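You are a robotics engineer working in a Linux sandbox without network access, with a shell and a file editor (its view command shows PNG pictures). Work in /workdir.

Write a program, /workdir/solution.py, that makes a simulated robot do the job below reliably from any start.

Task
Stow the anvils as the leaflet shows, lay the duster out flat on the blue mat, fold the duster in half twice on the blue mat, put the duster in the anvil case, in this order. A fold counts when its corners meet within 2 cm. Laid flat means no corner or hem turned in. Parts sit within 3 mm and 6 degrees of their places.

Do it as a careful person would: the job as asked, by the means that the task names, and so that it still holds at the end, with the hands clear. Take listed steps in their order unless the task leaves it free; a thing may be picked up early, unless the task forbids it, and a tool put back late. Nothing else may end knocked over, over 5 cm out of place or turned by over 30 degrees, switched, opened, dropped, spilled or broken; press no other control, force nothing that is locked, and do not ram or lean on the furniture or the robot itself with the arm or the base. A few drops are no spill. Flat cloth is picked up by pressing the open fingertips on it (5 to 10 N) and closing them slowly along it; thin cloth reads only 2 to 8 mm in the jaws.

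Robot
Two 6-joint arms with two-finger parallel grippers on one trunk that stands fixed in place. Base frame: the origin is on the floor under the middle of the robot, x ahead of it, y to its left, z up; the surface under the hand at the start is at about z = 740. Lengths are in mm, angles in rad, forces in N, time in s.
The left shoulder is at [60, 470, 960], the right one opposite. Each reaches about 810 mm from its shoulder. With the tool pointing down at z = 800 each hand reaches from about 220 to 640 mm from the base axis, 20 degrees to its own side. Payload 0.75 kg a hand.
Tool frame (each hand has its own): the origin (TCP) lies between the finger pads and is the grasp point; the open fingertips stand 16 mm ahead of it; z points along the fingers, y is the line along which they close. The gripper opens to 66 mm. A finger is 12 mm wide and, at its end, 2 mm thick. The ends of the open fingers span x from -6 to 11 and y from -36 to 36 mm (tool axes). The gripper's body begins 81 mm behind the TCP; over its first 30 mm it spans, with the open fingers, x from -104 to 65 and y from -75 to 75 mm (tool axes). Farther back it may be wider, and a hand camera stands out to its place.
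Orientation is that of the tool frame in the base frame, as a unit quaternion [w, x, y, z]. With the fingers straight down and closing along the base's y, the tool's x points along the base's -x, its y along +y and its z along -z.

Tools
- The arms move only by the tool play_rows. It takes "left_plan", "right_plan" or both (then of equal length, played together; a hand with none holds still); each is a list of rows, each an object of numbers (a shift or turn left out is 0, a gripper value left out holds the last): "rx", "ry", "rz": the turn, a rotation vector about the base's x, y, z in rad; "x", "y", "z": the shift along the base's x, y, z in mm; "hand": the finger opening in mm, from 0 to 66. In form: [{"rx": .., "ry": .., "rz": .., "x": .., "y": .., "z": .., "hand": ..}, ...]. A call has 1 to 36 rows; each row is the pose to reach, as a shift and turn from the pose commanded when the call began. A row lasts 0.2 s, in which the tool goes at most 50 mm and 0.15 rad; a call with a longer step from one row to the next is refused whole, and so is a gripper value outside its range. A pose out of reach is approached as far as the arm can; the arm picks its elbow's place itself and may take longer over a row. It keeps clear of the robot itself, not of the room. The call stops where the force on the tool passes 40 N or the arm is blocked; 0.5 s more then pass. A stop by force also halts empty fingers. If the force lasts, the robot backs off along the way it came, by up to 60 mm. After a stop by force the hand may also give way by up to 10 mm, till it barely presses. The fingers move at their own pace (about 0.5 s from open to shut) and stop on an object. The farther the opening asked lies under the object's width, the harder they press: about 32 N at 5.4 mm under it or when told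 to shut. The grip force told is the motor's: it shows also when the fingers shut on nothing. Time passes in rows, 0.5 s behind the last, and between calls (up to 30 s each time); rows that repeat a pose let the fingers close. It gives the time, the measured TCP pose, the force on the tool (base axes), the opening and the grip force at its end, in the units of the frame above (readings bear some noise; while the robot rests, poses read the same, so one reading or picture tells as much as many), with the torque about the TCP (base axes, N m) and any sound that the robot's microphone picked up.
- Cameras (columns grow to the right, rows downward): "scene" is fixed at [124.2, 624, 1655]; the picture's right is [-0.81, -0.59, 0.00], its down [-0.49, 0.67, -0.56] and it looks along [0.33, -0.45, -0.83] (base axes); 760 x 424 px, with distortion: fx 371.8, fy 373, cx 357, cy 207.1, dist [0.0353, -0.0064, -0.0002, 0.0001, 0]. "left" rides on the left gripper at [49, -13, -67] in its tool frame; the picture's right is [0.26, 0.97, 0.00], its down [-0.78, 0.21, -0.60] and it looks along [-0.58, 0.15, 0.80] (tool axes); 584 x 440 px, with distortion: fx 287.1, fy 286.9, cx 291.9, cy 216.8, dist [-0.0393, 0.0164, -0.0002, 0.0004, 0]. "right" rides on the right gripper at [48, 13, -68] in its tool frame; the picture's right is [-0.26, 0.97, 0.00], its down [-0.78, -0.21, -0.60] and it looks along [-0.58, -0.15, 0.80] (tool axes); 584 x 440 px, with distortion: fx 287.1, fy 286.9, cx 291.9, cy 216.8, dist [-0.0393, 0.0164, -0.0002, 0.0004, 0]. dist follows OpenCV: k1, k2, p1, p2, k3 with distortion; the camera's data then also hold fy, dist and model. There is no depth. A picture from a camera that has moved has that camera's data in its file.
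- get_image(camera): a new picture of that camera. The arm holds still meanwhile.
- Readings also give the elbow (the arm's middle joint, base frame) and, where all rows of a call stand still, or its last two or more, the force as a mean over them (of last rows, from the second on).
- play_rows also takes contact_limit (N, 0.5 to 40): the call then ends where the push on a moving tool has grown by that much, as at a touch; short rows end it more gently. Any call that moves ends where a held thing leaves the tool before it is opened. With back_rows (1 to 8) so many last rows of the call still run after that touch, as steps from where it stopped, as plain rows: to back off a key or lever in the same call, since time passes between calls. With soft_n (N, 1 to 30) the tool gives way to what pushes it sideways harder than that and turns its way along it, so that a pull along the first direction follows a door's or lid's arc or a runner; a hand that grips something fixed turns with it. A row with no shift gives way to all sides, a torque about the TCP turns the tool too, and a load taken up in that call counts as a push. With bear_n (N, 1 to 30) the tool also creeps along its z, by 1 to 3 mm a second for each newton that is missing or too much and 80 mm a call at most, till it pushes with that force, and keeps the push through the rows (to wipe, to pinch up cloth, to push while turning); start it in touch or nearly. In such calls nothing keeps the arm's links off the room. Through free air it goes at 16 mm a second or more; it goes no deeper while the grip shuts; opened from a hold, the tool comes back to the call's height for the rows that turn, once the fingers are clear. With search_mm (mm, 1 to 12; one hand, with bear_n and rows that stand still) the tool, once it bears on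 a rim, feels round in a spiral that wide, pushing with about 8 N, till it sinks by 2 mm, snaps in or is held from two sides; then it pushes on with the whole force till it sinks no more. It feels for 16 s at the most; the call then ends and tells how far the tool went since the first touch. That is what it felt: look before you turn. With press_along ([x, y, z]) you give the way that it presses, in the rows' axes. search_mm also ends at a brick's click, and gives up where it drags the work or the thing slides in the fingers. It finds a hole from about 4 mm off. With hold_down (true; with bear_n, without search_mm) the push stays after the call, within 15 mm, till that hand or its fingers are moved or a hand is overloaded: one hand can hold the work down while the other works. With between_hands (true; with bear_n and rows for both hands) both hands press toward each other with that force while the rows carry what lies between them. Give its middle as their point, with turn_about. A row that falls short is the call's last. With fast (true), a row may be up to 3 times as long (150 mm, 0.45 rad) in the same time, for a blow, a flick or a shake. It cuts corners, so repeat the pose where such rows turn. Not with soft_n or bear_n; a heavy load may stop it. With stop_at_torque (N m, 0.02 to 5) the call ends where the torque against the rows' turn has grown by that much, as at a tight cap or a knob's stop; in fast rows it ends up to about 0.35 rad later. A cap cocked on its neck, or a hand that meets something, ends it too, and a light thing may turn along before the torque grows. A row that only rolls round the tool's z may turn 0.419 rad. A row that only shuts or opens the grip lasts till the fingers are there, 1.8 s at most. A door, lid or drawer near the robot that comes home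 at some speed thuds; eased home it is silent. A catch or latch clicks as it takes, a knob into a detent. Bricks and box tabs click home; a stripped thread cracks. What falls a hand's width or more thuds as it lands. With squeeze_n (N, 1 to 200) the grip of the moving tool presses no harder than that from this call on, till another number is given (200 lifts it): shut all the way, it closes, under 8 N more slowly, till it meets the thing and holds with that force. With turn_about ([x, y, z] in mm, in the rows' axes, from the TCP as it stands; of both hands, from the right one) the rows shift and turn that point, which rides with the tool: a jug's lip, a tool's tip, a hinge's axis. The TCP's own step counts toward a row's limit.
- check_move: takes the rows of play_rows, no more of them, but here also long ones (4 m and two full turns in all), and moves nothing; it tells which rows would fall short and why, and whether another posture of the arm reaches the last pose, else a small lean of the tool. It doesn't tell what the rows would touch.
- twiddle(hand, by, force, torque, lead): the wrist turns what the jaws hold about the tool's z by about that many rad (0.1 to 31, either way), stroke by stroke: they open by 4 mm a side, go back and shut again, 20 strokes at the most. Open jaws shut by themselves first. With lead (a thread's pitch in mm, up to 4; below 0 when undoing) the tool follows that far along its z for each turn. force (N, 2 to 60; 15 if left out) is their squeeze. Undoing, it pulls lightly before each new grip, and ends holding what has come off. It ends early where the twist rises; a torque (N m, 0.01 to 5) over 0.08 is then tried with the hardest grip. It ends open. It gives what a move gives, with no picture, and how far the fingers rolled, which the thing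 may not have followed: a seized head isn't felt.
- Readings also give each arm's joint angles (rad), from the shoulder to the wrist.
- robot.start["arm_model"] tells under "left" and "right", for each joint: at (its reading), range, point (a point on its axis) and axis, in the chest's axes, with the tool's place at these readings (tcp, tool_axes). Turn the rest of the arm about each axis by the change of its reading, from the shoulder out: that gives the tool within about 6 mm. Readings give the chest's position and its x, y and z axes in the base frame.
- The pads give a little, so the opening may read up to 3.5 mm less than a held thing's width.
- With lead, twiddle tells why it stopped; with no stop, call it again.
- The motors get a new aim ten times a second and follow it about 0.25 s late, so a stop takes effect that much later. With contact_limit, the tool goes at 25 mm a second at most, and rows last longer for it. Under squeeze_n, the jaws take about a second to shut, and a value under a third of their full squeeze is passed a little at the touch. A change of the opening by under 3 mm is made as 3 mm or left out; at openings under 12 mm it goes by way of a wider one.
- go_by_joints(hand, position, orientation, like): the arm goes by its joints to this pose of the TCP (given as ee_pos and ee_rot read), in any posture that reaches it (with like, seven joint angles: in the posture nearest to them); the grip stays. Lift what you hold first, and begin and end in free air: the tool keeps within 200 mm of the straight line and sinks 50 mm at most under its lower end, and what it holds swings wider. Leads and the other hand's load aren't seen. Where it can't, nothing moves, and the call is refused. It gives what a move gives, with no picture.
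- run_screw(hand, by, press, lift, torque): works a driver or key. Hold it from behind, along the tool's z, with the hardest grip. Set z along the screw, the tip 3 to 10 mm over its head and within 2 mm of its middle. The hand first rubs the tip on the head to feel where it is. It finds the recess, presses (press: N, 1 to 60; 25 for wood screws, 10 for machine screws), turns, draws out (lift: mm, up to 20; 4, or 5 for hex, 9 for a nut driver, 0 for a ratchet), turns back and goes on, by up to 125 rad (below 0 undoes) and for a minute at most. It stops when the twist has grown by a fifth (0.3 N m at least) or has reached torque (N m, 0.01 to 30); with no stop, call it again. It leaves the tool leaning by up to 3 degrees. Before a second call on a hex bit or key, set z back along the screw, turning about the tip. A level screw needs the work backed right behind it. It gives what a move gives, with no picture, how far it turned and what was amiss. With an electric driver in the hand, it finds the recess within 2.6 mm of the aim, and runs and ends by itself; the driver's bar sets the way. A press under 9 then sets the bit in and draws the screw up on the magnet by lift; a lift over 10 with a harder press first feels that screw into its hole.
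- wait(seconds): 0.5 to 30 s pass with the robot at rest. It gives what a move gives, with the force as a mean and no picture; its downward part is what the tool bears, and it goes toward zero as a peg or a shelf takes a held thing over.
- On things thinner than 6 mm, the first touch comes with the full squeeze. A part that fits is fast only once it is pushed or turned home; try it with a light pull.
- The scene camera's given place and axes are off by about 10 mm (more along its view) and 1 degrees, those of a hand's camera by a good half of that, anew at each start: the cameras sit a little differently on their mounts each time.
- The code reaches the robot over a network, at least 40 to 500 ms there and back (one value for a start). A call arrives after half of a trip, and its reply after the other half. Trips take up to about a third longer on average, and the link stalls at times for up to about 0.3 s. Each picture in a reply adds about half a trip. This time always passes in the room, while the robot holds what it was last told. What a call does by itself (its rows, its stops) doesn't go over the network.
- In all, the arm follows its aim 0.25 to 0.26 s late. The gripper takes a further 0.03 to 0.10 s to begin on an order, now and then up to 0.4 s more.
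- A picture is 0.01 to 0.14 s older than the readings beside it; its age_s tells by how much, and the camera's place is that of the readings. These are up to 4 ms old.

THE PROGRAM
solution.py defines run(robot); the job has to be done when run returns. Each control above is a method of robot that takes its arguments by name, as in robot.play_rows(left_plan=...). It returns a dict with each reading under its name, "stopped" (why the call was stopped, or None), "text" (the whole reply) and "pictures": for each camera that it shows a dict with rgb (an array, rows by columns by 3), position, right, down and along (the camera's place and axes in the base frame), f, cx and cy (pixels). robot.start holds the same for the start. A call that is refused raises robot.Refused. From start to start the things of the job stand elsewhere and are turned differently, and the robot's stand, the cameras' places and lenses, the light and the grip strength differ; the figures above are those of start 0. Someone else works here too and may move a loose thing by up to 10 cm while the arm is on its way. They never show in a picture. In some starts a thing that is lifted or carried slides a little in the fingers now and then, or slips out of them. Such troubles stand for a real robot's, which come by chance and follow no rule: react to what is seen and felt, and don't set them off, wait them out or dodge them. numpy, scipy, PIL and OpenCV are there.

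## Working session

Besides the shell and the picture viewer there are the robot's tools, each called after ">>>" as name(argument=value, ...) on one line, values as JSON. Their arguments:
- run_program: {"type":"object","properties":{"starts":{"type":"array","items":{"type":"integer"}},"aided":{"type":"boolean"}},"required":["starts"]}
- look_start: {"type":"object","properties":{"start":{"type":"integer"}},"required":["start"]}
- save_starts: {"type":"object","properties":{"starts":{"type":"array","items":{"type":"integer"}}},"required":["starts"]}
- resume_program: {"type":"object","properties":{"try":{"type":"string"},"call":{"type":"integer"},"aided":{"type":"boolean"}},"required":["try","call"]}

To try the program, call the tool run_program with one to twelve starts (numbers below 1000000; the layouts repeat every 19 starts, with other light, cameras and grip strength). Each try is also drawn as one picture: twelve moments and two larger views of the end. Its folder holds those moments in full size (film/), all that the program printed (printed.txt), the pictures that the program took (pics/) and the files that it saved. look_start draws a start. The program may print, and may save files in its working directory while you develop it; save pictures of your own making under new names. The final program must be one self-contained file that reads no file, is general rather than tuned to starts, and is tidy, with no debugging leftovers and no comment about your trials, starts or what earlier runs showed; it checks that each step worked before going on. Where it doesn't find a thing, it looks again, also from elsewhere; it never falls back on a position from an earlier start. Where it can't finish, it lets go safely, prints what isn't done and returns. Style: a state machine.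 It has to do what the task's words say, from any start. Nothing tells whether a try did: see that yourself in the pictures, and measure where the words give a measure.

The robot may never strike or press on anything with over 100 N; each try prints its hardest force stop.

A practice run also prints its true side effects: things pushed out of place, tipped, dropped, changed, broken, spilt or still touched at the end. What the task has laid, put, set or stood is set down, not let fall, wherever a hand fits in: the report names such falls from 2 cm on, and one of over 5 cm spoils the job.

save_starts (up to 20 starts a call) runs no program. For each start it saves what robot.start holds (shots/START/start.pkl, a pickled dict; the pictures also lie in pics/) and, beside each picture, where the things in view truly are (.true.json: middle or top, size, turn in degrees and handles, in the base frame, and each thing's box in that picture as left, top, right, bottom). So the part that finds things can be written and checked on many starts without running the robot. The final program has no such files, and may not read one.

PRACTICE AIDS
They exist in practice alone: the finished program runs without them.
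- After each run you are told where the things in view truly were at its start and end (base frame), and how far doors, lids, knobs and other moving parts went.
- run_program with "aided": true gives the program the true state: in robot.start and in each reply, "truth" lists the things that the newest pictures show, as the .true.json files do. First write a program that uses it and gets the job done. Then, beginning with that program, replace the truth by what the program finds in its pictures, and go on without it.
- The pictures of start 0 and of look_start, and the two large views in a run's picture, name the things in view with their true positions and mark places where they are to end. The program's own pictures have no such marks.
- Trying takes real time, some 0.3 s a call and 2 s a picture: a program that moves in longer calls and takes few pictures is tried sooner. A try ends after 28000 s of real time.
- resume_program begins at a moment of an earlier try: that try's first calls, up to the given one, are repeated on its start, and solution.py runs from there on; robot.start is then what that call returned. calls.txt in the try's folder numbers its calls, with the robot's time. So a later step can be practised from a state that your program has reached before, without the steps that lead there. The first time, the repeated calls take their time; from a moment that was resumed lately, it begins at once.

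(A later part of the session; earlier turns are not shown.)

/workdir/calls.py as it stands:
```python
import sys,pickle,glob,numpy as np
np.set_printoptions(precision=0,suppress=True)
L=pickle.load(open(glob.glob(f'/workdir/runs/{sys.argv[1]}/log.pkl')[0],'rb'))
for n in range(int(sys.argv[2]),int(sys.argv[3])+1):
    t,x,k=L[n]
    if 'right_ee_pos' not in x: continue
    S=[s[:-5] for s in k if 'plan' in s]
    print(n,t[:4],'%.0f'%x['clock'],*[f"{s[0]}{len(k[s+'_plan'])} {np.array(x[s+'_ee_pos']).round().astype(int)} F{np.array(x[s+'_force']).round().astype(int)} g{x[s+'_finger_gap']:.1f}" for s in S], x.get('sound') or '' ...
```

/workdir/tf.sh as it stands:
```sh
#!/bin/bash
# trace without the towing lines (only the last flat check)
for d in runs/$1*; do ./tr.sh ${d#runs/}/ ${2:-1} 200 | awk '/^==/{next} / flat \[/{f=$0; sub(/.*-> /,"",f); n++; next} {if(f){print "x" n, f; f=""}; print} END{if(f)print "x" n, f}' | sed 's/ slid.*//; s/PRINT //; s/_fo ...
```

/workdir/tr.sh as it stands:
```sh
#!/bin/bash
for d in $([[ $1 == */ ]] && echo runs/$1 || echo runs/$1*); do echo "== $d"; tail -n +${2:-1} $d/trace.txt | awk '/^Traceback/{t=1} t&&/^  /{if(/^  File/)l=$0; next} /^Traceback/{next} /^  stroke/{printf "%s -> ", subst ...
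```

>>> run_program(starts=[1,20,39,58,17,36,4,7,8,10,15,18], aided=true)

```text
start 1: the program ran to its end; ended at 312 s after 167 calls; force stops 0; side effects: none; picture: runs/052_start1/film.png
truly, at the start (base frame, mm): flat anvil middle [389.0, 484.0, 760.0], turned -168.0 degrees; vee anvil middle [293.0, 381.0, 763.0], turned -87.0 degrees; ball anvil middle [297.0, 320.0, 765.0], turned -93.0 degrees; spot anvil middle [302.0, 257.0, 767.0], turned 33.0 degrees; duster middle [490.0, -375.0, 734.0], its own corners [[356.0, -469.0, 668.0], [636.0, -471.0, 688.0], [619.0, -232.0, 741.0], [338.0, -255.0, 741.0]], 86% lying open; blue mat top [485.0, -25.0, 742.0], turned -90.0 degrees; anvil case top [488.0, 295.0, 748.0], turned -90.0 degrees; anvil case middle [525.0, 295.0, 760.0], turned -90.0 degrees; brass test panel middle [697.0, 630.0, 810.0], turned -90.0 degrees; red terminal nut middle [620.0, 645.0, 751.0], turned 90.0 degrees
truly, at the end (base frame, mm): flat anvil middle [389.0, 484.0, 760.0], turned -168.0 degrees; vee anvil middle [293.0, 381.0, 763.0], turned -87.0 degrees; ball anvil middle [297.0, 320.0, 765.0], turned -93.0 degrees; spot anvil middle [302.0, 257.0, 767.0], turned 33.0 degrees; duster middle [486.0, 289.0, 754.0], its own corners [[417.0, 219.0, 760.0], [427.0, 225.0, 749.0], [417.0, 228.0, 750.0], [418.0, 223.0, 757.0]], 25% lying open; anvil case top [488.0, 295.0, 748.0], turned -90.0 degrees; anvil case middle [525.0, 295.0, 760.0], turned -90.0 degrees

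start 20: the program ran to its end; ended at 291 s after 141 calls; force stops 0; side effects: none; picture: runs/052_start20/film.png
truly, at the start (base frame, mm): flat anvil middle [389.0, 484.0, 760.0], turned -168.0 degrees; vee anvil middle [293.0, 381.0, 763.0], turned -87.0 degrees; ball anvil middle [297.0, 320.0, 765.0], turned -93.0 degrees; spot anvil middle [302.0, 258.0, 767.0], turned 33.0 degrees; duster middle [490.0, -374.0, 734.0], its own corners [[356.0, -469.0, 668.0], [636.0, -470.0, 688.0], [619.0, -232.0, 741.0], [338.0, -255.0, 741.0]], 86% lying open; blue mat top [485.0, -25.0, 742.0], turned -90.0 degrees; anvil case top [488.0, 295.0, 748.0], turned -90.0 degrees; anvil case middle [525.0, 295.0, 760.0], turned -90.0 degrees
truly, at the end (base frame, mm): flat anvil middle [389.0, 484.0, 760.0], turned -168.0 degrees; vee anvil middle [293.0, 381.0, 763.0], turned -87.0 degrees; ball anvil middle [297.0, 320.0, 765.0], turned -93.0 degrees; spot anvil middle [302.0, 258.0, 767.0], turned 33.0 degrees; duster middle [443.0, -80.0, 743.0], its own corners [[304.0, -232.0, 743.0], [585.0, -217.0, 744.0], [576.0, 65.0, 743.0], [301.0, 45.0, 744.0]], 100% lying open; blue mat top [485.0, -25.0, 742.0], turned -90.0 degrees; anvil case top [488.0, 295.0, 748.0], turned -90.0 degrees; anvil case middle [525.0, 295.0, 760.0], turned -90.0 degrees

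start 39: the program ran to its end; ended at 330 s after 172 calls; force stops 0; side effects: none; picture: runs/052_start39/film.png
truly, at the start (base frame, mm): flat anvil middle [389.0, 484.0, 760.0], turned -168.0 degrees; vee anvil middle [293.0, 381.0, 763.0], turned -87.0 degrees; ball anvil middle [297.0, 320.0, 765.0], turned -93.0 degrees; spot anvil middle [302.0, 258.0, 767.0], turned 33.0 degrees; duster middle [490.0, -374.0, 734.0], its own corners [[356.0, -469.0, 668.0], [636.0, -470.0, 688.0], [619.0, -232.0, 741.0], [338.0, -255.0, 741.0]], 86% lying open; blue mat top [485.0, -25.0, 742.0], turned -90.0 degrees; anvil case top [488.0, 295.0, 748.0], turned -90.0 degrees; anvil case middle [525.0, 295.0, 760.0], turned -90.0 degrees
truly, at the end (base frame, mm): flat anvil middle [389.0, 484.0, 760.0], turned -168.0 degrees; vee anvil middle [293.0, 381.0, 763.0], turned -87.0 degrees; ball anvil middle [297.0, 320.0, 765.0], turned -93.0 degrees; spot anvil middle [302.0, 258.0, 767.0], turned 33.0 degrees; duster middle [480.0, 284.0, 753.0], its own corners [[404.0, 211.0, 755.0], [416.0, 221.0, 749.0], [405.0, 237.0, 750.0], [404.0, 224.0, 755.0]], 26% lying open; blue mat top [485.0, -25.0, 742.0], turned -90.0 degrees; anvil case top [488.0, 295.0, 748.0], turned -90.0 degrees; anvil case middle [525.0, 295.0, 760.0], turned -90.0 degrees

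start 58: the program ran to its end; ended at 349 s after 151 calls; force stops 0; side effects: none; picture: runs/052_start58/film.png
truly, at the start (base frame, mm): flat anvil middle [389.0, 484.0, 760.0], turned -168.0 degrees; vee anvil middle [293.0, 381.0, 763.0], turned -87.0 degrees; ball anvil middle [297.0, 320.0, 765.0], turned -93.0 degrees; spot anvil middle [302.0, 258.0, 767.0], turned 33.0 degrees; duster middle [490.0, -374.0, 734.0], its own corners [[356.0, -469.0, 668.0], [636.0, -470.0, 688.0], [619.0, -232.0, 741.0], [338.0, -255.0, 741.0]], 86% lying open; blue mat top [485.0, -25.0, 742.0], turned -90.0 degrees; anvil case top [488.0, 295.0, 748.0], turned -90.0 degrees; anvil case middle [525.0, 295.0, 760.0], turned -90.0 degrees
truly, at the end (base frame, mm): flat anvil middle [389.0, 484.0, 760.0], turned -168.0 degrees; vee anvil middle [293.0, 381.0, 763.0], turned -87.0 degrees; ball anvil middle [297.0, 320.0, 765.0], turned -93.0 degrees; spot anvil middle [302.0, 258.0, 767.0], turned 33.0 degrees; duster middle [440.0, -59.0, 743.0], its own corners [[295.0, -203.0, 743.0], [575.0, -206.0, 744.0], [580.0, 76.0, 743.0], [304.0, 75.0, 743.0]], 100% lying open; blue mat top [485.0, -25.0, 742.0], turned -90.0 degrees; anvil case top [488.0, 295.0, 748.0], turned -90.0 degrees; anvil case middle [525.0, 295.0, 760.0], turned -90.0 degrees

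start 17: the program ran to its end; ended at 353 s after 184 calls; force stops 0; side effects: none; picture: runs/052_start17/film.png
truly, at the start (base frame, mm): flat anvil middle [307.0, 267.0, 760.0], turned -108.0 degrees; vee anvil middle [317.0, 395.0, 763.0], turned 34.0 degrees; ball anvil middle [460.0, 499.0, 765.0], turned -53.0 degrees; spot anvil middle [298.0, 194.0, 767.0], turned 86.0 degrees; duster middle [494.0, -379.0, 733.0], its own corners [[318.0, -471.0, 713.0], [590.0, -468.0, 644.0], [664.0, -286.0, 741.0], [390.0, -219.0, 744.0]], 86% lying open; blue mat top [485.0, -25.0, 742.0], turned -90.0 degrees; anvil case top [488.0, 295.0, 748.0], turned -90.0 degrees; anvil case middle [525.0, 295.0, 760.0], turned -90.0 degrees
truly, at the end (base frame, mm): flat anvil middle [307.0, 267.0, 760.0], turned -108.0 degrees; vee anvil middle [317.0, 395.0, 763.0], turned 34.0 degrees; ball anvil middle [460.0, 499.0, 765.0], turned -53.0 degrees; spot anvil middle [298.0, 194.0, 767.0], turned 86.0 degrees; duster middle [415.0, -45.0, 743.0], its own corners [[226.0, -126.0, 740.0], [487.0, -231.0, 744.0], [594.0, 31.0, 743.0], [357.0, 96.0, 743.0]], 100% lying open; blue mat top [485.0, -25.0, 742.0], turned -90.0 degrees; anvil case top [488.0, 295.0, 748.0], turned -90.0 degrees; anvil case middle [525.0, 295.0, 760.0], turned -90.0 degrees

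start 36: the program ran to its end; ended at 326 s after 178 calls; force stops 0; side effects: none; picture: runs/052_start36/film.png
truly, at the start (base frame, mm): flat anvil middle [307.0, 267.0, 760.0], turned -108.0 degrees; vee anvil middle [317.0, 395.0, 763.0], turned 34.0 degrees; ball anvil middle [460.0, 499.0, 765.0], turned -53.0 degrees; spot anvil middle [298.0, 194.0, 767.0], turned 86.0 degrees; duster middle [494.0, -379.0, 733.0], its own corners [[318.0, -471.0, 713.0], [590.0, -468.0, 644.0], [664.0, -286.0, 741.0], [390.0, -219.0, 744.0]], 86% lying open; blue mat top [485.0, -25.0, 742.0], turned -90.0 degrees; anvil case top [488.0, 295.0, 748.0], turned -90.0 degrees; anvil case middle [525.0, 295.0, 760.0], turned -90.0 degrees
truly, at the end (base frame, mm): flat anvil middle [307.0, 267.0, 760.0], turned -108.0 degrees; vee anvil middle [317.0, 395.0, 763.0], turned 34.0 degrees; ball anvil middle [460.0, 499.0, 765.0], turned -53.0 degrees; spot anvil middle [298.0, 194.0, 767.0], turned 86.0 degrees; duster middle [436.0, -24.0, 743.0], its own corners [[246.0, -102.0, 741.0], [505.0, -211.0, 744.0], [616.0, 49.0, 743.0], [368.0, 131.0, 743.0]], 100% lying open; blue mat top [485.0, -25.0, 742.0], turned -90.0 degrees; anvil case top [488.0, 295.0, 748.0], turned -90.0 degrees; anvil case middle [525.0, 295.0, 760.0], turned -90.0 degrees

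start 4: the program ran to its end; ended at 327 s after 170 calls; force stops 0; side effects: none; picture: runs/052_start4/film.png
truly, at the start (base frame, mm): flat anvil middle [436.0, 460.0, 760.0], turned 37.0 degrees; vee anvil middle [289.0, 445.0, 763.0], turned -110.0 degrees; ball anvil middle [347.0, 379.0, 765.0], turned 53.0 degrees; spot anvil middle [327.0, 255.0, 767.0], turned 136.0 degrees; duster middle [493.0, -366.0, 736.0], its own corners [[322.0, -475.0, 722.0], [598.0, -470.0, 666.0], [658.0, -262.0, 741.0], [381.0, -207.0, 744.0]], 92% lying open; blue mat top [485.0, -25.0, 742.0], turned -90.0 degrees; anvil case top [488.0, 295.0, 748.0], turned -90.0 degrees; anvil case middle [525.0, 295.0, 760.0], turned -90.0 degrees
truly, at the end (base frame, mm): flat anvil middle [436.0, 460.0, 760.0], turned 37.0 degrees; vee anvil middle [289.0, 445.0, 763.0], turned -110.0 degrees; ball anvil middle [347.0, 379.0, 765.0], turned 53.0 degrees; spot anvil middle [327.0, 255.0, 767.0], turned 136.0 degrees; duster middle [485.0, 281.0, 753.0], its own corners [[414.0, 203.0, 749.0], [421.0, 222.0, 749.0], [413.0, 230.0, 750.0], [413.0, 214.0, 749.0]], 27% lying open; blue mat top [485.0, -25.0, 742.0], turned -90.0 degrees; anvil case top [488.0, 295.0, 748.0], turned -90.0 degrees; anvil case middle [525.0, 295.0, 760.0], turned -90.0 degrees

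start 7: the program ran to its end; ended at 276 s after 131 calls; force stops 0; side effects: none; picture: runs/052_start7/film.png
truly, at the start (base frame, mm): flat anvil middle [291.0, 264.0, 760.0], turned -109.0 degrees; vee anvil middle [445.0, 455.0, 763.0], turned -130.0 degrees; ball anvil middle [340.0, 328.0, 765.0], turned 49.0 degrees; spot anvil middle [307.0, 194.0, 767.0], turned -101.0 degrees; duster middle [468.0, -336.0, 740.0], its own corners [[348.0, -487.0, 708.0], [625.0, -459.0, 742.0], [584.0, -179.0, 743.0], [306.0, -224.0, 743.0]], 100% lying open; blue mat top [485.0, -25.0, 742.0], turned -90.0 degrees; anvil case top [488.0, 295.0, 748.0], turned -90.0 degrees; anvil case middle [525.0, 295.0, 760.0], turned -90.0 degrees; red terminal nut middle [620.0, 645.0, 751.0], turned 90.0 degrees; brass test panel middle [697.0, 630.0, 810.0], turned -90.0 degrees; end cap middle [560.0, 680.0, 749.0], turned 90.0 degrees
truly, at the end (base frame, mm): vee anvil middle [445.0, 455.0, 763.0], turned -130.0 degrees; spot anvil middle [307.0, 194.0, 767.0], turned -101.0 degrees; duster middle [488.0, 301.0, 754.0], its own corners [[417.0, 225.0, 749.0], [436.0, 235.0, 749.0], [421.0, 246.0, 749.0], [419.0, 231.0, 749.0]], 26% lying open; blue mat top [485.0, -25.0, 742.0], turned -90.0 degrees; anvil case top [488.0, 295.0, 748.0], turned -90.0 degrees; anvil case middle [525.0, 295.0, 760.0], turned -90.0 degrees

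start 8: the program ran to its end; ended at 329 s after 151 calls; force stops 0; side effects: none; picture: runs/052_start8/film.png
truly, at the start (base frame, mm): flat anvil middle [300.0, 152.0, 760.0], turned -82.0 degrees; vee anvil middle [372.0, 379.0, 763.0], turned -30.0 degrees; ball anvil middle [335.0, 251.0, 765.0], turned 136.0 degrees; spot anvil middle [295.0, 94.0, 767.0], turned 74.0 degrees; duster middle [537.0, -457.0, 738.0], its own corners [[441.0, -576.0, 667.0], [709.0, -558.0, 742.0], [630.0, -286.0, 743.0], [361.0, -370.0, 741.0]], 96% lying open; blue mat top [485.0, -125.0, 742.0], turned -90.0 degrees; anvil case top [488.0, 195.0, 748.0], turned -90.0 degrees; anvil case middle [525.0, 195.0, 760.0], turned -90.0 degrees
truly, at the end (base frame, mm): vee anvil middle [372.0, 379.0, 763.0], turned -30.0 degrees; ball anvil middle [335.0, 251.0, 765.0], turned 136.0 degrees; duster middle [481.0, 201.0, 755.0], its own corners [[410.0, 127.0, 749.0], [412.0, 153.0, 749.0], [404.0, 156.0, 750.0], [403.0, 144.0, 749.0]], 26% lying open; blue mat top [485.0, -125.0, 742.0], turned -90.0 degrees; anvil case top [488.0, 195.0, 748.0], turned -90.0 degrees; anvil case middle [525.0, 195.0, 760.0], turned -90.0 degrees

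start 10: the program ran to its end; ended at 143 s after 72 calls; force stops 0; side effects: none; picture: runs/052_start10/film.png
truly, at the start (base frame, mm): flat anvil middle [314.0, 291.0, 760.0], turned 90.0 degrees; vee anvil middle [487.0, 513.0, 763.0], turned -97.0 degrees; ball anvil middle [331.0, 349.0, 765.0], turned -163.0 degrees; spot anvil middle [402.0, 444.0, 767.0], turned 95.0 degrees; duster middle [520.0, -275.0, 741.0], its own corners [[395.0, -440.0, 741.0], [674.0, -402.0, 742.0], [641.0, -121.0, 743.0], [362.0, -158.0, 743.0]], 100% lying open; blue mat top [485.0, -25.0, 742.0], turned -90.0 degrees; anvil case top [488.0, 295.0, 748.0], turned -90.0 degrees; anvil case middle [525.0, 295.0, 760.0], turned -90.0 degrees
truly, at the end (base frame, mm): flat anvil middle [314.0, 291.0, 760.0], turned 90.0 degrees; vee anvil middle [487.0, 513.0, 763.0], turned -97.0 degrees; ball anvil middle [331.0, 349.0, 765.0], turned -163.0 degrees; spot anvil middle [402.0, 444.0, 767.0], turned 95.0 degrees; duster middle [455.0, -69.0, 744.0], its own corners [[321.0, -195.0, 743.0], [601.0, -170.0, 744.0], [581.0, 57.0, 743.0], [302.0, 23.0, 743.0]], 83% lying open; blue mat top [485.0, -25.0, 742.0], turned -90.0 degrees; anvil case top [488.0, 295.0, 748.0], turned -90.0 degrees; leaflet middle [850.0, 13.0, 873.0], turned -80.0 degrees; anvil case middle [525.0, 295.0, 760.0], turned -90.0 degrees
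on)
<run_path>.Hitch: a move fell short

start 15: the program ran to its end; ended at 430 s after 227 calls; force stops 0; side effects: none; picture: runs/052_start15/film.png
truly, at the start (base frame, mm): flat anvil middle [382.0, 478.0, 760.0], turned -124.0 degrees; vee anvil middle [306.0, 382.0, 763.0], turned -98.0 degrees; ball anvil middle [312.0, 297.0, 765.0], turned -10.0 degrees; spot anvil middle [345.0, 242.0, 767.0], turned -94.0 degrees; duster middle [437.0, -294.0, 741.0], its own corners [[254.0, -390.0, 741.0], [523.0, -475.0, 741.0], [613.0, -206.0, 743.0], [344.0, -121.0, 743.0]], 100% lying open; blue mat top [485.0, -25.0, 742.0], turned -90.0 degrees; anvil case top [488.0, 295.0, 748.0], turned -90.0 degrees; anvil case middle [525.0, 295.0, 760.0], turned -90.0 degrees
truly, at the end (base frame, mm): flat anvil middle [382.0, 478.0, 760.0], turned -124.0 degrees; vee anvil middle [306.0, 382.0, 763.0], turned -98.0 degrees; ball anvil middle [312.0, 297.0, 765.0], turned -10.0 degrees; spot anvil middle [345.0, 242.0, 767.0], turned -94.0 degrees; duster middle [487.0, 250.0, 767.0], its own corners [[449.0, 120.0, 743.0], [507.0, 173.0, 759.0], [424.0, 292.0, 751.0], [451.0, 170.0, 762.0]], 37% lying open; blue mat top [485.0, -25.0, 742.0], turned -90.0 degrees; anvil case top [488.0, 295.0, 748.0], turned -90.0 degrees; anvil case middle [525.0, 295.0, 760.0], turned -90.0 degrees

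start 18: the program ran to its end; ended at 280 s after 149 calls; force stops 0; side effects: none; picture: runs/052_start18/film.png
truly, at the start (base frame, mm): flat anvil middle [304.0, 293.0, 760.0], turned -167.0 degrees; vee anvil middle [318.0, 435.0, 763.0], turned -145.0 degrees; ball anvil middle [399.0, 440.0, 765.0], turned 133.0 degrees; spot anvil middle [320.0, 232.0, 767.0], turned -116.0 degrees; duster middle [464.0, -344.0, 739.0], its own corners [[270.0, -417.0, 741.0], [524.0, -475.0, 670.0], [649.0, -280.0, 741.0], [393.0, -161.0, 743.0]], 100% lying open; blue mat top [485.0, -25.0, 742.0], turned -90.0 degrees; anvil case top [488.0, 295.0, 748.0], turned -90.0 degrees; anvil case middle [525.0, 295.0, 760.0], turned -90.0 degrees
truly, at the end (base frame, mm): flat anvil middle [304.0, 293.0, 760.0], turned -167.0 degrees; vee anvil middle [318.0, 435.0, 763.0], turned -145.0 degrees; ball anvil middle [399.0, 440.0, 765.0], turned 133.0 degrees; spot anvil middle [320.0, 232.0, 767.0], turned -116.0 degrees; duster middle [479.0, 298.0, 754.0], its own corners [[397.0, 238.0, 752.0], [420.0, 223.0, 749.0], [402.0, 245.0, 749.0], [402.0, 250.0, 751.0]], 26% lying open; blue mat top [485.0, -25.0, 742.0], turned -90.0 degrees; anvil case top [488.0, 295.0, 748.0], turned -90.0 degrees; anvil case middle [525.0, 295.0, 760.0], turned -90.0 degrees
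```

```bash
cd /workdir; ./tf.sh 052
```

```text
layout 1 lshift=9 perp=1
x1 9 flat [350 358] 61.9 [493 -354] 1 t1 
14 lift_corner check_flat
x3 33 flat [399 389] 76.1 [433 -291] -7 t7 
l [-117 123] 36@129 c122 -> 37 smooth_duster check_flat
x10 99 flat [396 393] 76.1 [440 -65] -2 t4 
 again r2.7/5>2.7/5
121 first 38.0 D-A [-5 -11] C-B [-2 -1] 
 hangs r3.0 l8.7 > r3.0 l6.5 [-19 -3 4] [-20 -23 -5]
146 second 19.2 [450 2] 0  [-4 9] [3 35] [-3 7] t27 MAX 36 
 pinched 3.4 max 37
 hangs 3.4 max 15
162 stowed 19.7 [496 288] -0  [-1 -4] [9 2] [-1 5] t35 MAX 16 
layout 10 lshift=3 perp=1
x5 53 flat [396 396] 76.0 [445 -67] 2 t0 
 again r2.5/8>2.5/8 l3.0/5>3.0/5
 [67] play_rows ['left hand out of reach,approached as far as the arm can: row 3 (row 3: the arm would meet the other arm; short b
 [67] Hitch in fold_once: a move fell short
 [70] play_rows ['left hand out of reach,approached as far as the arm can: row 1 (row 1: the arm would meet the other arm; short b
 [70] Hitch in let_go: a move fell short
 [71] CLOSE {'arms': 7}
 [71] play_rows ['left hand out of reach,approached as far as the arm can: row 1 (row 1: the arm would meet the other arm; short b
 [71] Hitch in let_go: a move fell short
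 [71] Stopped: a move fell short.
 [72] play_rows ['left hand out of reach,approached as far as the arm can: row 1 (row 1: the arm would meet the other arm; short b
 File "solution.py",line 982,in play
<run_path>.Hitch: a move fell short

layout 15 lshift=9 perp=0
x7 73 flat [401 389] 75.0 [443 -56] -2 t9 
l [-120 123] 37@133 c4 -> 77 smooth_duster check_flat
x11 109 flat [398 392] 75.6 [441 -61] -1 t4 
r [122 -115] 33@-46 c5 -> 113 smooth_duster check_flat
x13 127 flat [396 397] 76.1 [441 -57] 0 t0 
 again l5.1/3>5.1/4
149 first 38.3 D-A [-8 -9] C-B [-6 -18] 
 EMPTY 164 left
 EMPTY 169 left
 EMPTY 172 left
 again l0.0/0>0.0/0
 [172] Hitch in fold_twice: the fingers hold no cloth
172 let_go check_first
175 first 36.7 D-A [33 -35] C-B [-39 -34] 
 hangs r1.8 l2.1 > r1.8 l2.1 [-20 -110 -1] [32 17 -78]
204 second 26.6 [418 34] -26  [25 -67] [133 -110] [44 72] t44 MAX 203 
 pinched 2.1 max 203
 hangs 2.1 max 183
222 stowed 29.5 [500 246] 17  [-2 -50] [56 3] [-28 122] t53 MAX 174 
layout 17 lshift=3 perp=0
x1 9 flat [383 336] 61.7 [500 -344] -11 t1 
 EMPTY 19 right
 EMPTY 23 right
 EMPTY 28 right
 [29] Hitch in lift_corner: the fingers get no hold on the duster
29 let_go check_flat
x2 32 flat [376 330] 60.0 [501 -345] -11 t3 
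34 lift_corner check_flat
x4 55 flat [400 374] 75.9 [486 -219] -26 t9 
l [-115 122] 51@110 c33 -> 59 smooth_duster check_flat
x5 67 flat [400 378] 76.2 [461 -165] -26 t7 
l [-114 122] 47@109 c33 -> 74 smooth_duster check_flat
x6 79 flat [400 378] 76.5 [444 -123] -26 t7 
l [-115 122] 47@109 c33 -> 86 smooth_duster check_flat
x7 92 flat [390 377] 76.0 [431 -74] -26 t6 
l [-117 122] 48@110 c33 -> 99 smooth_duster check_flat
x8 105 flat [381 367] 75.1 [427 -55] -26 t9 
l [-117 122] 58@111 c33 -> 110 smooth_duster check_flat
x9 116 flat [357 357] 72.4 [414 -7] -29 t8 
121 smooth_duster tow_duster
x10 129 flat [361 354] 72.4 [415 -5] -28 t8 
133 smooth_duster tow_duster
x11 141 flat [364 352] 72.5 [415 -1] -27 t9 
145 smooth_duster tow_duster
x12 153 flat [366 353] 72.4 [415 2] -25 t9 
r [70 -115] 72@-67 c100 -> 157 smooth_duster check_flat
x13 163 flat [384 378] 75.5 [424 -56] -23 t9 
l [-108 122] 47@109 c100 -> 168 smooth_duster check_flat
x14 173 flat [371 374] 74.3 [416 -7] -23 t10 
r [104 -121] 52@-71 c100 -> 178 smooth_duster check_flat
 [183] Stopped: the step check_flat doesn't succeed.
layout 18 lshift=6 perp=0
x7 68 flat [395 396] 75.9 [450 -68] -1 t0 
 again r2.9/8>2.9/8 l7.0/2>7.0/2
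92 first 37.9 D-A [-3 -9] C-B [-1 0] 
 EMPTY 100 right
 EMPTY 112 left
 again l2.3/6>2.3/6
 hangs r7.6 l2.3 > r7.4 l2.3 [-30 6 5] [-38 -7 -6]
130 second 18.8 [447 -7] 4  [-2 -17] [15 -13] [-1 -6] t28 MAX 20 
 pinched 5.0 max 23
 hangs 4.0 max 32
146 stowed 20.5 [480 292] -7  [-5 -12] [18 -27] [-0 -5] t38 MAX 33 
layout 1 lshift=3 perp=1
x1 9 flat [350 358] 61.4 [492 -353] 1 t1 
12 lift_corner check_flat
x3 30 flat [397 387] 75.7 [431 -295] -9 t11 
l [-117 123] 39@128 c49 -> 34 smooth_duster check_flat
x9 86 flat [398 388] 75.6 [415 -221] -2 t5 
90 smooth_duster tow_duster
x14 131 flat [397 395] 76.5 [415 -127] -4 t5 
l [122 122] 60@68 c9 -> [140] Stopped: the step check_flat doesn't succeed.
layout 17 lshift=3 perp=0
x1 9 flat [379 335] 61.5 [497 -343] -10 t1 
 EMPTY 19 right
 EMPTY 23 right
 EMPTY 27 right
 [28] Hitch in lift_corner: the fingers get no hold on the duster
28 let_go check_flat
x2 31 flat [371 331] 58.8 [501 -345] -11 t1 
 again r3.2/3>3.2/4
33 lift_corner check_flat
x4 54 flat [401 376] 76.1 [482 -217] -26 t9 
l [-112 122] 49@108 c35 -> 58 smooth_duster check_flat
x5 63 flat [400 380] 76.5 [459 -163] -26 t9 
l [-111 122] 46@107 c35 -> 70 smooth_duster check_flat
x6 75 flat [400 381] 76.5 [445 -120] -27 t9 
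l [-109 122] 44@106 c35 -> 82 smooth_duster check_flat
x7 87 flat [398 382] 76.4 [434 -71] -27 t9 
l [-111 122] 44@107 c35 -> 94 smooth_duster check_flat
x8 99 flat [385 382] 76.1 [426 -26] -26 t9 
104 smooth_duster tow_duster
x9 109 flat [385 380] 76.0 [427 -27] -27 t9 
115 smooth_duster tow_duster
x10 121 flat [387 380] 76.0 [428 -27] -26 t9 
127 smooth_duster tow_duster
x11 133 flat [391 377] 75.8 [429 -25] -25 t9 
139 smooth_duster tow_duster
x12 144 flat [392 377] 75.9 [429 -24] -25 t9 
150 smooth_duster tow_duster
x13 154 flat [398 375] 75.7 [432 -20] -25 t10 
160 smooth_duster tow_duster
x14 165 flat [398 375] 75.5 [431 -19] -24 t10 
171 smooth_duster tow_duster
r [73 -122] 10@-81 c16 -> [177] Stopped: the step check_flat doesn't succeed.
layout 1 lshift=9 perp=1
x1 9 flat [351 360] 62.2 [491 -355] 1 t1 
14 lift_corner check_flat
x10 108 flat [398 395] 76.2 [439 -58] -1 t4 
128 first 38.0 D-A [-5 -9] C-B [-3 -6] 
 hangs r3.1 l3.7 > r2.7 l3.0 [-21 -15 0] [-50 -10 1]
153 second 19.9 [455 12] -3  [-0 -9] [7 14] [2 17] t22 MAX 26 
 pinched 3.6 max 25
 hangs 3.0 max 30
169 stowed 20.3 [488 284] -4  [-0 -13] [12 -3] [1 13] t30 MAX 26 
layout 4 lshift=3 perp=0
x9 96 flat [396 395] 75.8 [445 -69] -1 t0 
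 again l7.0/3>7.0/3
120 first 37.9 D-A [-3 -12] C-B [-2 -2] 
 again l3.9/6>3.9/5
 hangs r2.9 l3.9 > r2.9 l3.4 [-34 -15 1] [-45 -5 0]
149 second 19.6 [450 12] -3  [-2 -3] [5 17] [0 17] t24 MAX 21 
 pinched 2.9 max 20
 hangs 2.9 max 24
165 stowed 20.8 [489 279] -1  [1 -11] [8 8] [0 16] t32 MAX 27 
layout 1 lshift=9 perp=0
x1 9 flat [349 360] 62.3 [490 -354] 1 t1 
14 lift_corner check_flat
x4 42 flat [399 375] 75.8 [454 -207] -13 t8 
l [-110 122] 51@121 c46 -> 46 smooth_duster check_flat
x5 53 flat [400 381] 76.4 [422 -163] -14 t9 
l [-110 122] 45@119 c46 -> 58 smooth_duster check_flat
x6 63 flat [384 379] 75.8 [409 -128] -14 t8 
l [-112 122] 46@120 c46 -> 68 smooth_duster check_flat
x7 74 flat [359 381] 72.0 [396 -84] -17 t7 
79 smooth_duster tow_duster
x8 83 flat [365 380] 72.8 [396 -84] -14 t7 
89 smooth_duster tow_duster
x9 93 flat [377 381] 74.5 [399 -86] -11 t6 
97 smooth_duster tow_duster
x10 102 flat [388 381] 75.6 [401 -85] -8 t6 
106 smooth_duster tow_duster
x11 113 flat [398 384] 76.2 [402 -87] -7 t6 
117 smooth_duster tow_duster
x12 122 flat [402 376] 75.8 [428 -59] -4 t9 
l [-111 122] 49@130 c8 -> 125 smooth_duster check_flat
x13 130 flat [400 379] 76.4 [397 -20] -4 t6 
r [108 -120] 46@-50 c8 -> 135 smooth_duster check_flat
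x14 139 flat [398 390] 76.0 [423 -43] -2 t6 
r [122 -122] 30@-48 c5 -> [150] Stopped: the step check_flat doesn't succeed.
layout 7 lshift=9 perp=1
x6 61 flat [399 392] 76.2 [444 -72] -1 t2 
r [118 -119] 34@-46 c7 -> 66 smooth_duster check_flat
x7 70 flat [398 395] 76.3 [449 -73] 0 t0 
 again r2.5/8>2.5/9 l2.7/9>2.7/9
87 first 37.8 D-A [-2 -10] C-B [-1 -7] 
 hangs r4.1 l8.5 > r4.1 l8.3 [-17 -16 2] [-42 -31 2]
112 second 19.7 [449 5] -0  [3 -11] [5 30] [0 15] t26 MAX 41 
 pinched 5.2 max 32
 hangs 3.1 max 26
128 stowed 19.8 [498 294] 2  [-2 -6] [17 4] [2 15] t33 MAX 21 
layout 8 lshift=3 perp=1
x6 58 flat [399 396] 76.5 [425 -112] -0 t0 
l [121 122] 30@54 c6 -> [67] CLOSE {'left case': 10}
x7 68 flat [401 393] 76.3 [436 -101] 0 t2 
l [122 121] 10@49 c7 -> [77] CLOSE {'left case': 9}
x8 78 flat [401 393] 76.3 [436 -101] 0 t2 
l [122 122] 10@49 c7 -> [87] CLOSE {'left case': 9}
x9 88 flat [402 393] 76.2 [437 -99] 0 t2 
 again r2.8/5>2.8/5 l2.8/5>2.8/5
106 first 37.8 D-A [-15 -2] C-B [-9 -5] 
 again r2.4/9>2.4/9
 hangs r2.4 l3.2 > r2.4 l3.2 [-17 -14 0] [-61 -50 6]
 [129] CLOSE {'left case': 9}
131 second 18.4 [455 -27] 4  [17 -11] [7 49] [-1 16] t25 MAX 61 
 pinched 8.0 max 57
 hangs 4.4 max 36
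148 stowed 20.1 [490 200] -1  [7 -17] [9 9] [1 12] t40 MAX 30 
```

```bash
cd /workdir; ./tf.sh 050 | grep -vE "^x|smooth|CLOSE|stroke|^[lr] \[" | cut -c1-100 | head -90; sed -n '/def fold_twice/,/def check_second/p' tmp/src_050/60_duster.py
```

```text
layout 0 wipe=22
110 first 37.9 D-A [-3 -8] C-B [-1 -0] 
 pinched l2.0 r2.3 D-A [-2 -11 -6] B [585 -38] R [321 -24 747]
 hangs l2.0 r2.3 D-A [-2 -11 -6] B [585 -38] R [436 -25 841]
 pinched l2.0 r2.3 D-A [-1 -11 -6] B [585 -38] R [543 -24 759]
137 second 19.1 [513 20] 0  [9 -6] [12 -13] [29 -1] t23 MAX 29 
 pinched 6.6 max 31
 hangs 3.5 max 30
153 stowed 19.9 [485 328] 1  [17 -7] [15 -6] [30 3] t31 MAX 31 
layout 11 free=44
103 first 37.9 D-A [-8 -7] C-B [-6 -7] 
 pinched l2.2 r2.2 D-A [-3 -12 -6] B [587 -33] R [320 -21 746]
 hangs l1.9 r2.2 D-A [-2 -13 -7] B [587 -33] R [432 -23 839]
 pinched l1.9 r2.2 D-A [-3 -12 -6] B [587 -33] R [542 -26 759]
129 second 19.4 [512 24] -2  [17 -3] [22 -5] [39 11] t22 MAX 42 
 pinched 3.0 max 34
 hangs 3.0 max 28
145 stowed 19.8 [482 330] 2  [19 -8] [14 -8] [24 -3] t31 MAX 27 
layout 12 bite=22 gap=30 wipe=12
71 first 37.8 D-A [-4 -7] C-B [-3 -9] 
 pinched l2.1 r8.9 D-A [5 3 10] B [595 -104] R [328 -116 747]
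 hangs l1.9 r1.9 D-A [85 -91 99] B [595 -104] R [446 -109 840]
 pinched l1.9 r1.9 D-A [122 -105 -7] B [595 -104] R [561 -101 758]
97 second 17.6 [518 -59] 10  [111 -100] [140 -109] [156 -87] t35 MAX 179 
 pinched 6.5 max 177
 hangs 3.5 max 184
116 stowed 18.4 [492 176] -16  [69 -139] [89 -149] [107 -149] t46 MAX 183 
layout 13 wipe=22
90 first 38.0 D-A [-6 -9] C-B [-3 -4] 
 pinched l2.1 r2.3 D-A [2 -9 2] B [582 -128] R [318 -117 747]
 hangs l1.9 r2.3 D-A [61 -89 93] B [582 -128] R [431 -117 840]
 pinched l1.9 r2.3 D-A [114 -98 1] B [582 -128] R [540 -118 758]
116 second 18.6 [503 -75] 5  [137 -97] [144 -102] [160 -88] t31 MAX 183 
 pinched 4.4 max 179
 hangs 3.8 max 183
135 stowed 19.5 [482 227] -14  [103 -127] [104 -133] [122 -133] t39 MAX 181 
layout 14 bite=22 gap=30 wipe=12
80 first 38.0 D-A [-7 -8] C-B [-5 -6] 
 pinched l2.1 r1.8 D-A [6 -4 14] B [583 -117] R [318 -116 747]
 hangs l1.8 r1.8 D-A [73 -91 106] B [583 -117] R [437 -115 840]
 pinched l1.8 r1.8 D-A [120 -100 2] B [583 -117] R [552 -116 757]
106 second 18.6 [504 -65] 9  [150 -100] [150 -91] [159 -85] t36 MAX 181 
 pinched 3.8 max 177
 hangs 3.5 max 179
 [124] play_rows ["left hand out of reach,approached as far as the arm can: row 5 (row 5: the arm ca
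 [124] Hitch in stow_duster: a move fell short
 [125] play_rows ["left hand out of reach,approached as far as the arm can: row 1 (row 1: the arm ca
 [125] Hitch in let_go: a move fell short
 [126] play_rows ["left hand out of reach,approached as far as the arm can: row 1 (row 1: the arm ca
 [126] Hitch in let_go: a move fell short
 [126] Stopped: a move fell short.
layout 16 free=44
91 first 38.1 D-A [-4 -8] C-B [-4 -2] 
 pinched l8.6 r2.9 D-A [-2 -9 -2] B [589 -132] R [320 -117 748]
 hangs l7.0 r2.6 D-A [-2 -9 -2] B [589 -132] R [435 -116 841]
 pinched l7.0 r2.6 D-A [-2 -9 -1] B [589 -132] R [542 -114 758]
117 second 18.9 [519 -75] 1  [32 -3] [6 -22] [26 -8] t31 MAX 33 
 [127] Hitch in stow_duster: stopped in row 6 (left hand): the force on the tool passed its limit at
127 let_go check_second
128 second 18.6 [520 -76] 2  [32 -4] [7 -23] [26 -9] t29 MAX 33 
 pinched 3.5 max 36
 hangs 3.2 max 48
145 stowed 21.3 [492 274] -0  [34 -1] [-5 -27] [9 -23] t41 MAX 49 
layout 17 bite=22 gap=30 wipe=12
14 lift_corners check_flat
110 first 38.1 D-A [-4 -9] C-B [-4 -5] 
 pinched l2.3 r2.0 D-A [5 1 10] B [586 -121] R [320 -116 747]
 hangs l2.0 r2.0 D-A [71 -88 100] B [586 -121] R [440 -114 841]
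 pinched l2.0 r2.0 D-A [123 -94 3] B [586 -121] R [554 -114 757]
138 second 19.0 [513 -68] 8  [158 -101] [141 -104] [153 -94] t32 MAX 189 
 pinched 3.5 max 184
 hangs 3.1 max 185
155 stowed 19.4 [490 270] -3  [140 -125] [122 -125] [131 -122] t41 MAX 188 
layout 2 free=44
85 first 38.0 D-A [-3 -10] C-B [-2 -2] 
 pinched l2.3 r2.9 D-A [-3 -15 -3] B [577 -127] R [312 -115 746]
 hangs l2.0 r2.6 D-A [-3 -15 -3] B [577 -127] R [427 -117 840]
 pinched l2.0 r2.6 D-A [-3 -15 -3] B [577 -127] R [536 -117 759]
110 second 18.7 [506 -73] -2  [12 -11] [10 -12] [26 1] t26 MAX 26 
 pinched 5.5 max 23
 [122] Hitch in stow_duster: a pose is out of the left arm's reach
122 let_go check_second
125 second 18.0 [505 -73] -1  [12 -14] [10 -13] [25 1] t27 MAX 25 
 pinched 3.8 max 26
 [134] play_rows ["left hand out of reach,approached as far as the arm can: row 23 (row 23: the arm 
 [134] Hitch in stow_duster: a move fell short
134 let_go check_second
137 second 16.7 [504 -11] 8  [23 7] [5 22] [11 29] t50 MAX 31 
 pinched 7.2 max 30
 hangs 3.2 max 112
    def fold_twice(self):
        """Take the near end by its hem and its crease, and lay it on the far end."""
        rig, left, right = self.rig, self.left, self.right
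        far_left, near_left, near, far = self.outline.corners()
        ahead = level(far_left - near_left)
        leftward = np.cross(UP, ahead)
        gap, bite = V.get('gap', 36), V.get('bite', 29)
        spots = {left: near_left - V.get('crease', 26) * leftward, right: near + V.get('hem', 21) * leftward}

        def by_end(arm, edge):
            point = at_height(edge + (bite - gap / 2) * ahead, MAT_TOP)
            return pinch_hold(arm, point, ahead, -np.pi / 2 * arm.sign, 33 * DEG, V.get('tip', 3) * DEG)

        rig.reach(moved({arm: by_end(arm, spot) for arm, spot in spots.items()}, UP * 50), gap)
        edges = {arm: self.glance(arm).edge(spot, -ahead) for arm, spot in spots.items()}
        if max(length(edges[arm] - spots[arm]) for arm in spots) > 12:
            raise Hitch("the duster has moved")
        self.pinch({arm: by_end(arm, edge) for arm, edge in edges.items()})
        span, top = CLOTH - 2 * bite + V.get('past', 0), V.get('top', 95)
        arc = (0.1, 0.35 * top), (0.28, 0.8 * top), (0.52, top), (0.74, 0.75 * top), (0.92, 30), (1, V.get('land', 12))
        stages = [rig.apart(moved(self.holds, ahead * span * share + UP * z)) for share, z in arc]
        rig.carry(self.holds, *stages[:3], step=14)
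        self.check_hold()
        rig.carry(*stages[2:], step=12)
        self.check_hold()
        self.middle = self.middle + ahead * CLOTH / 4
        if V.get('wipe'):
            rig.grip(self.holds, [20])
            rig.carry(stages[-1], moved(stages[-1], ahead * V['wipe'] + UP * 22), step=6)
        self.release(V.get('free', 20))
        self.stage = self.check_second_fold
        return self.stage

    def check_second_fold(self):
```

```bash
cd /workdir; python top.py 240 0.8 8 050:second 052:second
```

```text
(no output)
```

View /workdir/tmp/a.png

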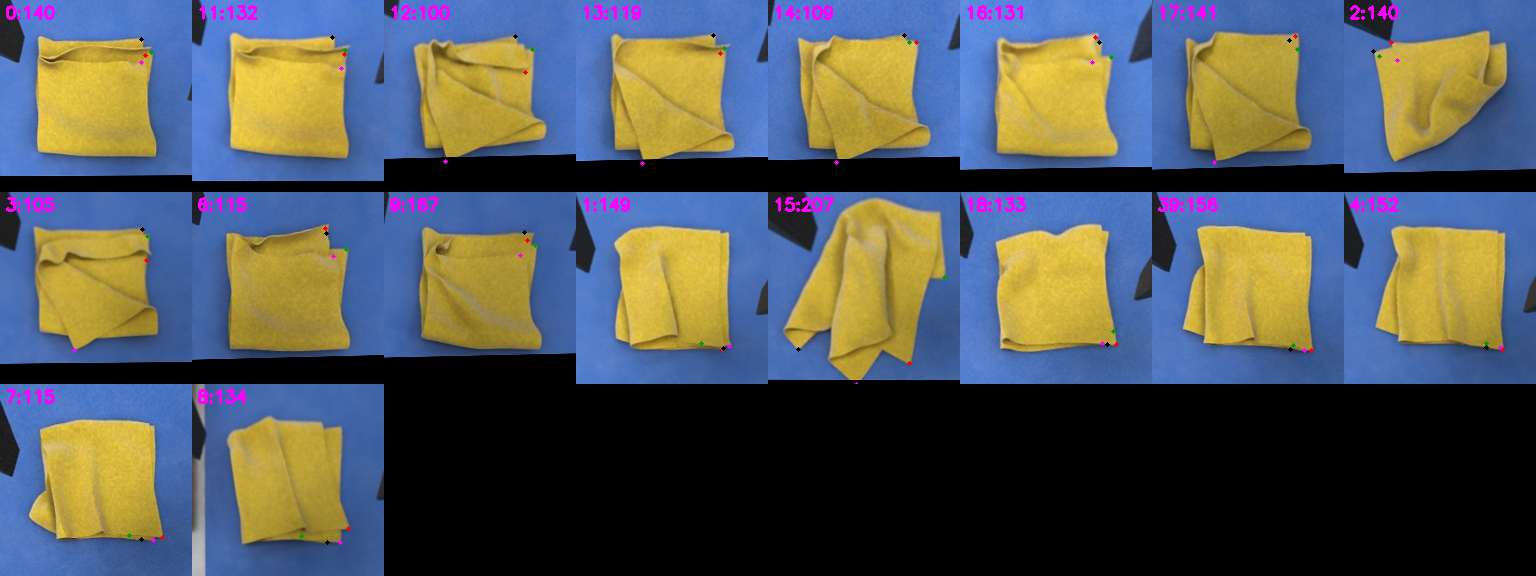

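```bash
cd /workdir; ./tr.sh 052_start20/ 4 90; ./tr.sh 052_start15/ 2 90 | head -16;  ./tr.sh 052_start39/ 4 90 | head -10; python calls.py 052_start10 58 67 | cut -c1-120
```

```text
== runs/052_start20/
21 flat [384 377] 74.4 [409 -311] -12 t15 
r [121 121] 30@57 c49 -> 30 flat [397 387] 75.7 [431 -295] -9 t11 
l [-117 123] 39@128 c49 -> 34 smooth_duster check_flat
39 flat [390 394] 76.1 [406 -263] -8 t5 
r [121 122] 10@64 c91 -> 52 flat [397 393] 76.2 [413 -257] -8 t6 
r [36 122] 10@83 c47 -> 60 flat [398 390] 75.8 [420 -243] -8 t7 
r [-122 122] 20@175 c31 -> 68 flat [398 393] 76.5 [417 -241] -5 t6 
r [-122 121] 10@176 c32 -> 77 flat [399 394] 76.7 [408 -235] -2 t5 
r [36 122] 10@88 c32 -> 86 flat [398 388] 75.6 [415 -221] -2 t5 
90 smooth_duster tow_duster
r [-36 122] 20@95 c26 -> 95 flat [397 392] 76.2 [412 -203] -5 t7 
r [122 -0] 10@-6 c31 -> 104 flat [397 393] 76.4 [428 -204] -4 t7 
r [-36 121] 60@87 c26 -> 113 flat [396 393] 75.7 [422 -140] -11 t7 
r [122 -36] 10@-11 c22 -> 123 flat [397 393] 76.2 [434 -142] -9 t7 
r [-121 122] 30@166 c14 -> 131 flat [397 395] 76.5 [415 -127] -4 t5 
l [122 122] 60@68 c9 -> [140] PRINT Stopped: the step check_flat doesn't succeed.
== runs/052_start15/
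9 flat [402 398] 77.3 [436 -297] -19 t0 
r [-0 121] 90@66 c46 -> 21 flat [400 394] 76.6 [478 -219] -19 t0 
r [-122 121] 10@156 c21 -> 31 flat [401 396] 76.9 [471 -212] -18 t0 
l [-36 122] 100@73 c20 -> 40 flat [397 394] 76.3 [477 -123] -24 t0 
l [-122 121] 90@162 c14 -> 53 flat [400 396] 76.5 [436 -76] -11 t0 
l [121 121] 50@86 c10 -> 64 flat [400 390] 75.5 [450 -49] -1 t7 
r [-121 -122] 20@-138 c4 -> 73 flat [401 389] 75.0 [443 -56] -2 t9 
l [-120 123] 37@133 c4 -> 77 smooth_duster check_flat
83 flat [399 396] 76.4 [417 -30] -2 t0 
r [121 -122] 50@-44 c7 -> 93 flat [397 396] 76.1 [452 -59] -1 t0 
r [-122 -122] 10@-120 c5 -> 101 flat [399 394] 76.3 [451 -61] 0 t3 
r [-122 0] 10@174 c5 -> 109 flat [398 392] 75.6 [441 -61] -1 t4 
r [122 -115] 33@-46 c5 -> 113 smooth_duster check_flat
118 flat [397 395] 76.1 [456 -75] 1 t0 
l [-122 122] 20@127 c5 -> 127 flat [396 397] 76.1 [441 -57] 0 t0 
== runs/052_start39/
23 flat [386 388] 75.1 [408 -313] -12 t12 
r [122 121] 40@49 c96 -> 33 flat [401 389] 76.4 [440 -292] -8 t7 
r [-36 122] 50@79 c40 -> 42 flat [399 389] 76.4 [441 -245] -15 t7 
r [-0 122] 60@77 c34 -> 52 flat [400 390] 76.1 [463 -183] -14 t7 
l [-36 121] 80@77 c21 -> 63 flat [398 390] 76.2 [466 -107] -21 t7 
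l [-122 122] 70@154 c11 -> 76 flat [399 396] 76.6 [452 -88] -16 t4 
l [-121 121] 40@164 c12 -> 89 flat [398 396] 76.3 [430 -64] -9 t4 
r [121 -122] 50@-15 c8 -> 98 flat [399 397] 76.3 [462 -83] -2 t5 
l [-121 122] 30@142 c5 -> 108 flat [398 395] 76.2 [439 -58] -1 t4 
58 play 117 r13 [ 327 -303 1045] F[8 5 2] g36.0 
59 play 121 l17 [319 -81 820] F[-5 16  2] g36.0 
60 play 124 r15 [567 -57 827] F[-3 -2  2] g36.0 
62 play 127 r8 [564 -56 765] F[-13 -13   4] g36.0 l8 [317 -80 761] F[-4 11  4] g36.0 
63 play 128 r1 [564 -56 765] F[4 6 6] g36.2 l1 [318 -81 761] F[ 0 -6  9] g36.0 
64 play 129 r1 [564 -56 765] F[-4 -3  8] g36.2 
65 play 135 r2 [566 -57 764] F[0 0 8] g2.5 l2 [318 -82 761] F[-1  0  8] g3.0 
66 play 136 r2 [566 -57 764] F[0 0 8] g2.5 l2 [318 -82 761] F[-2  0  7] g3.0 
67 play 137 r6 [565 -58 792] F[ 9  9 -6] g2.5 l6 [318 -79 785] F[  5 -17  -6] g2.8 
```

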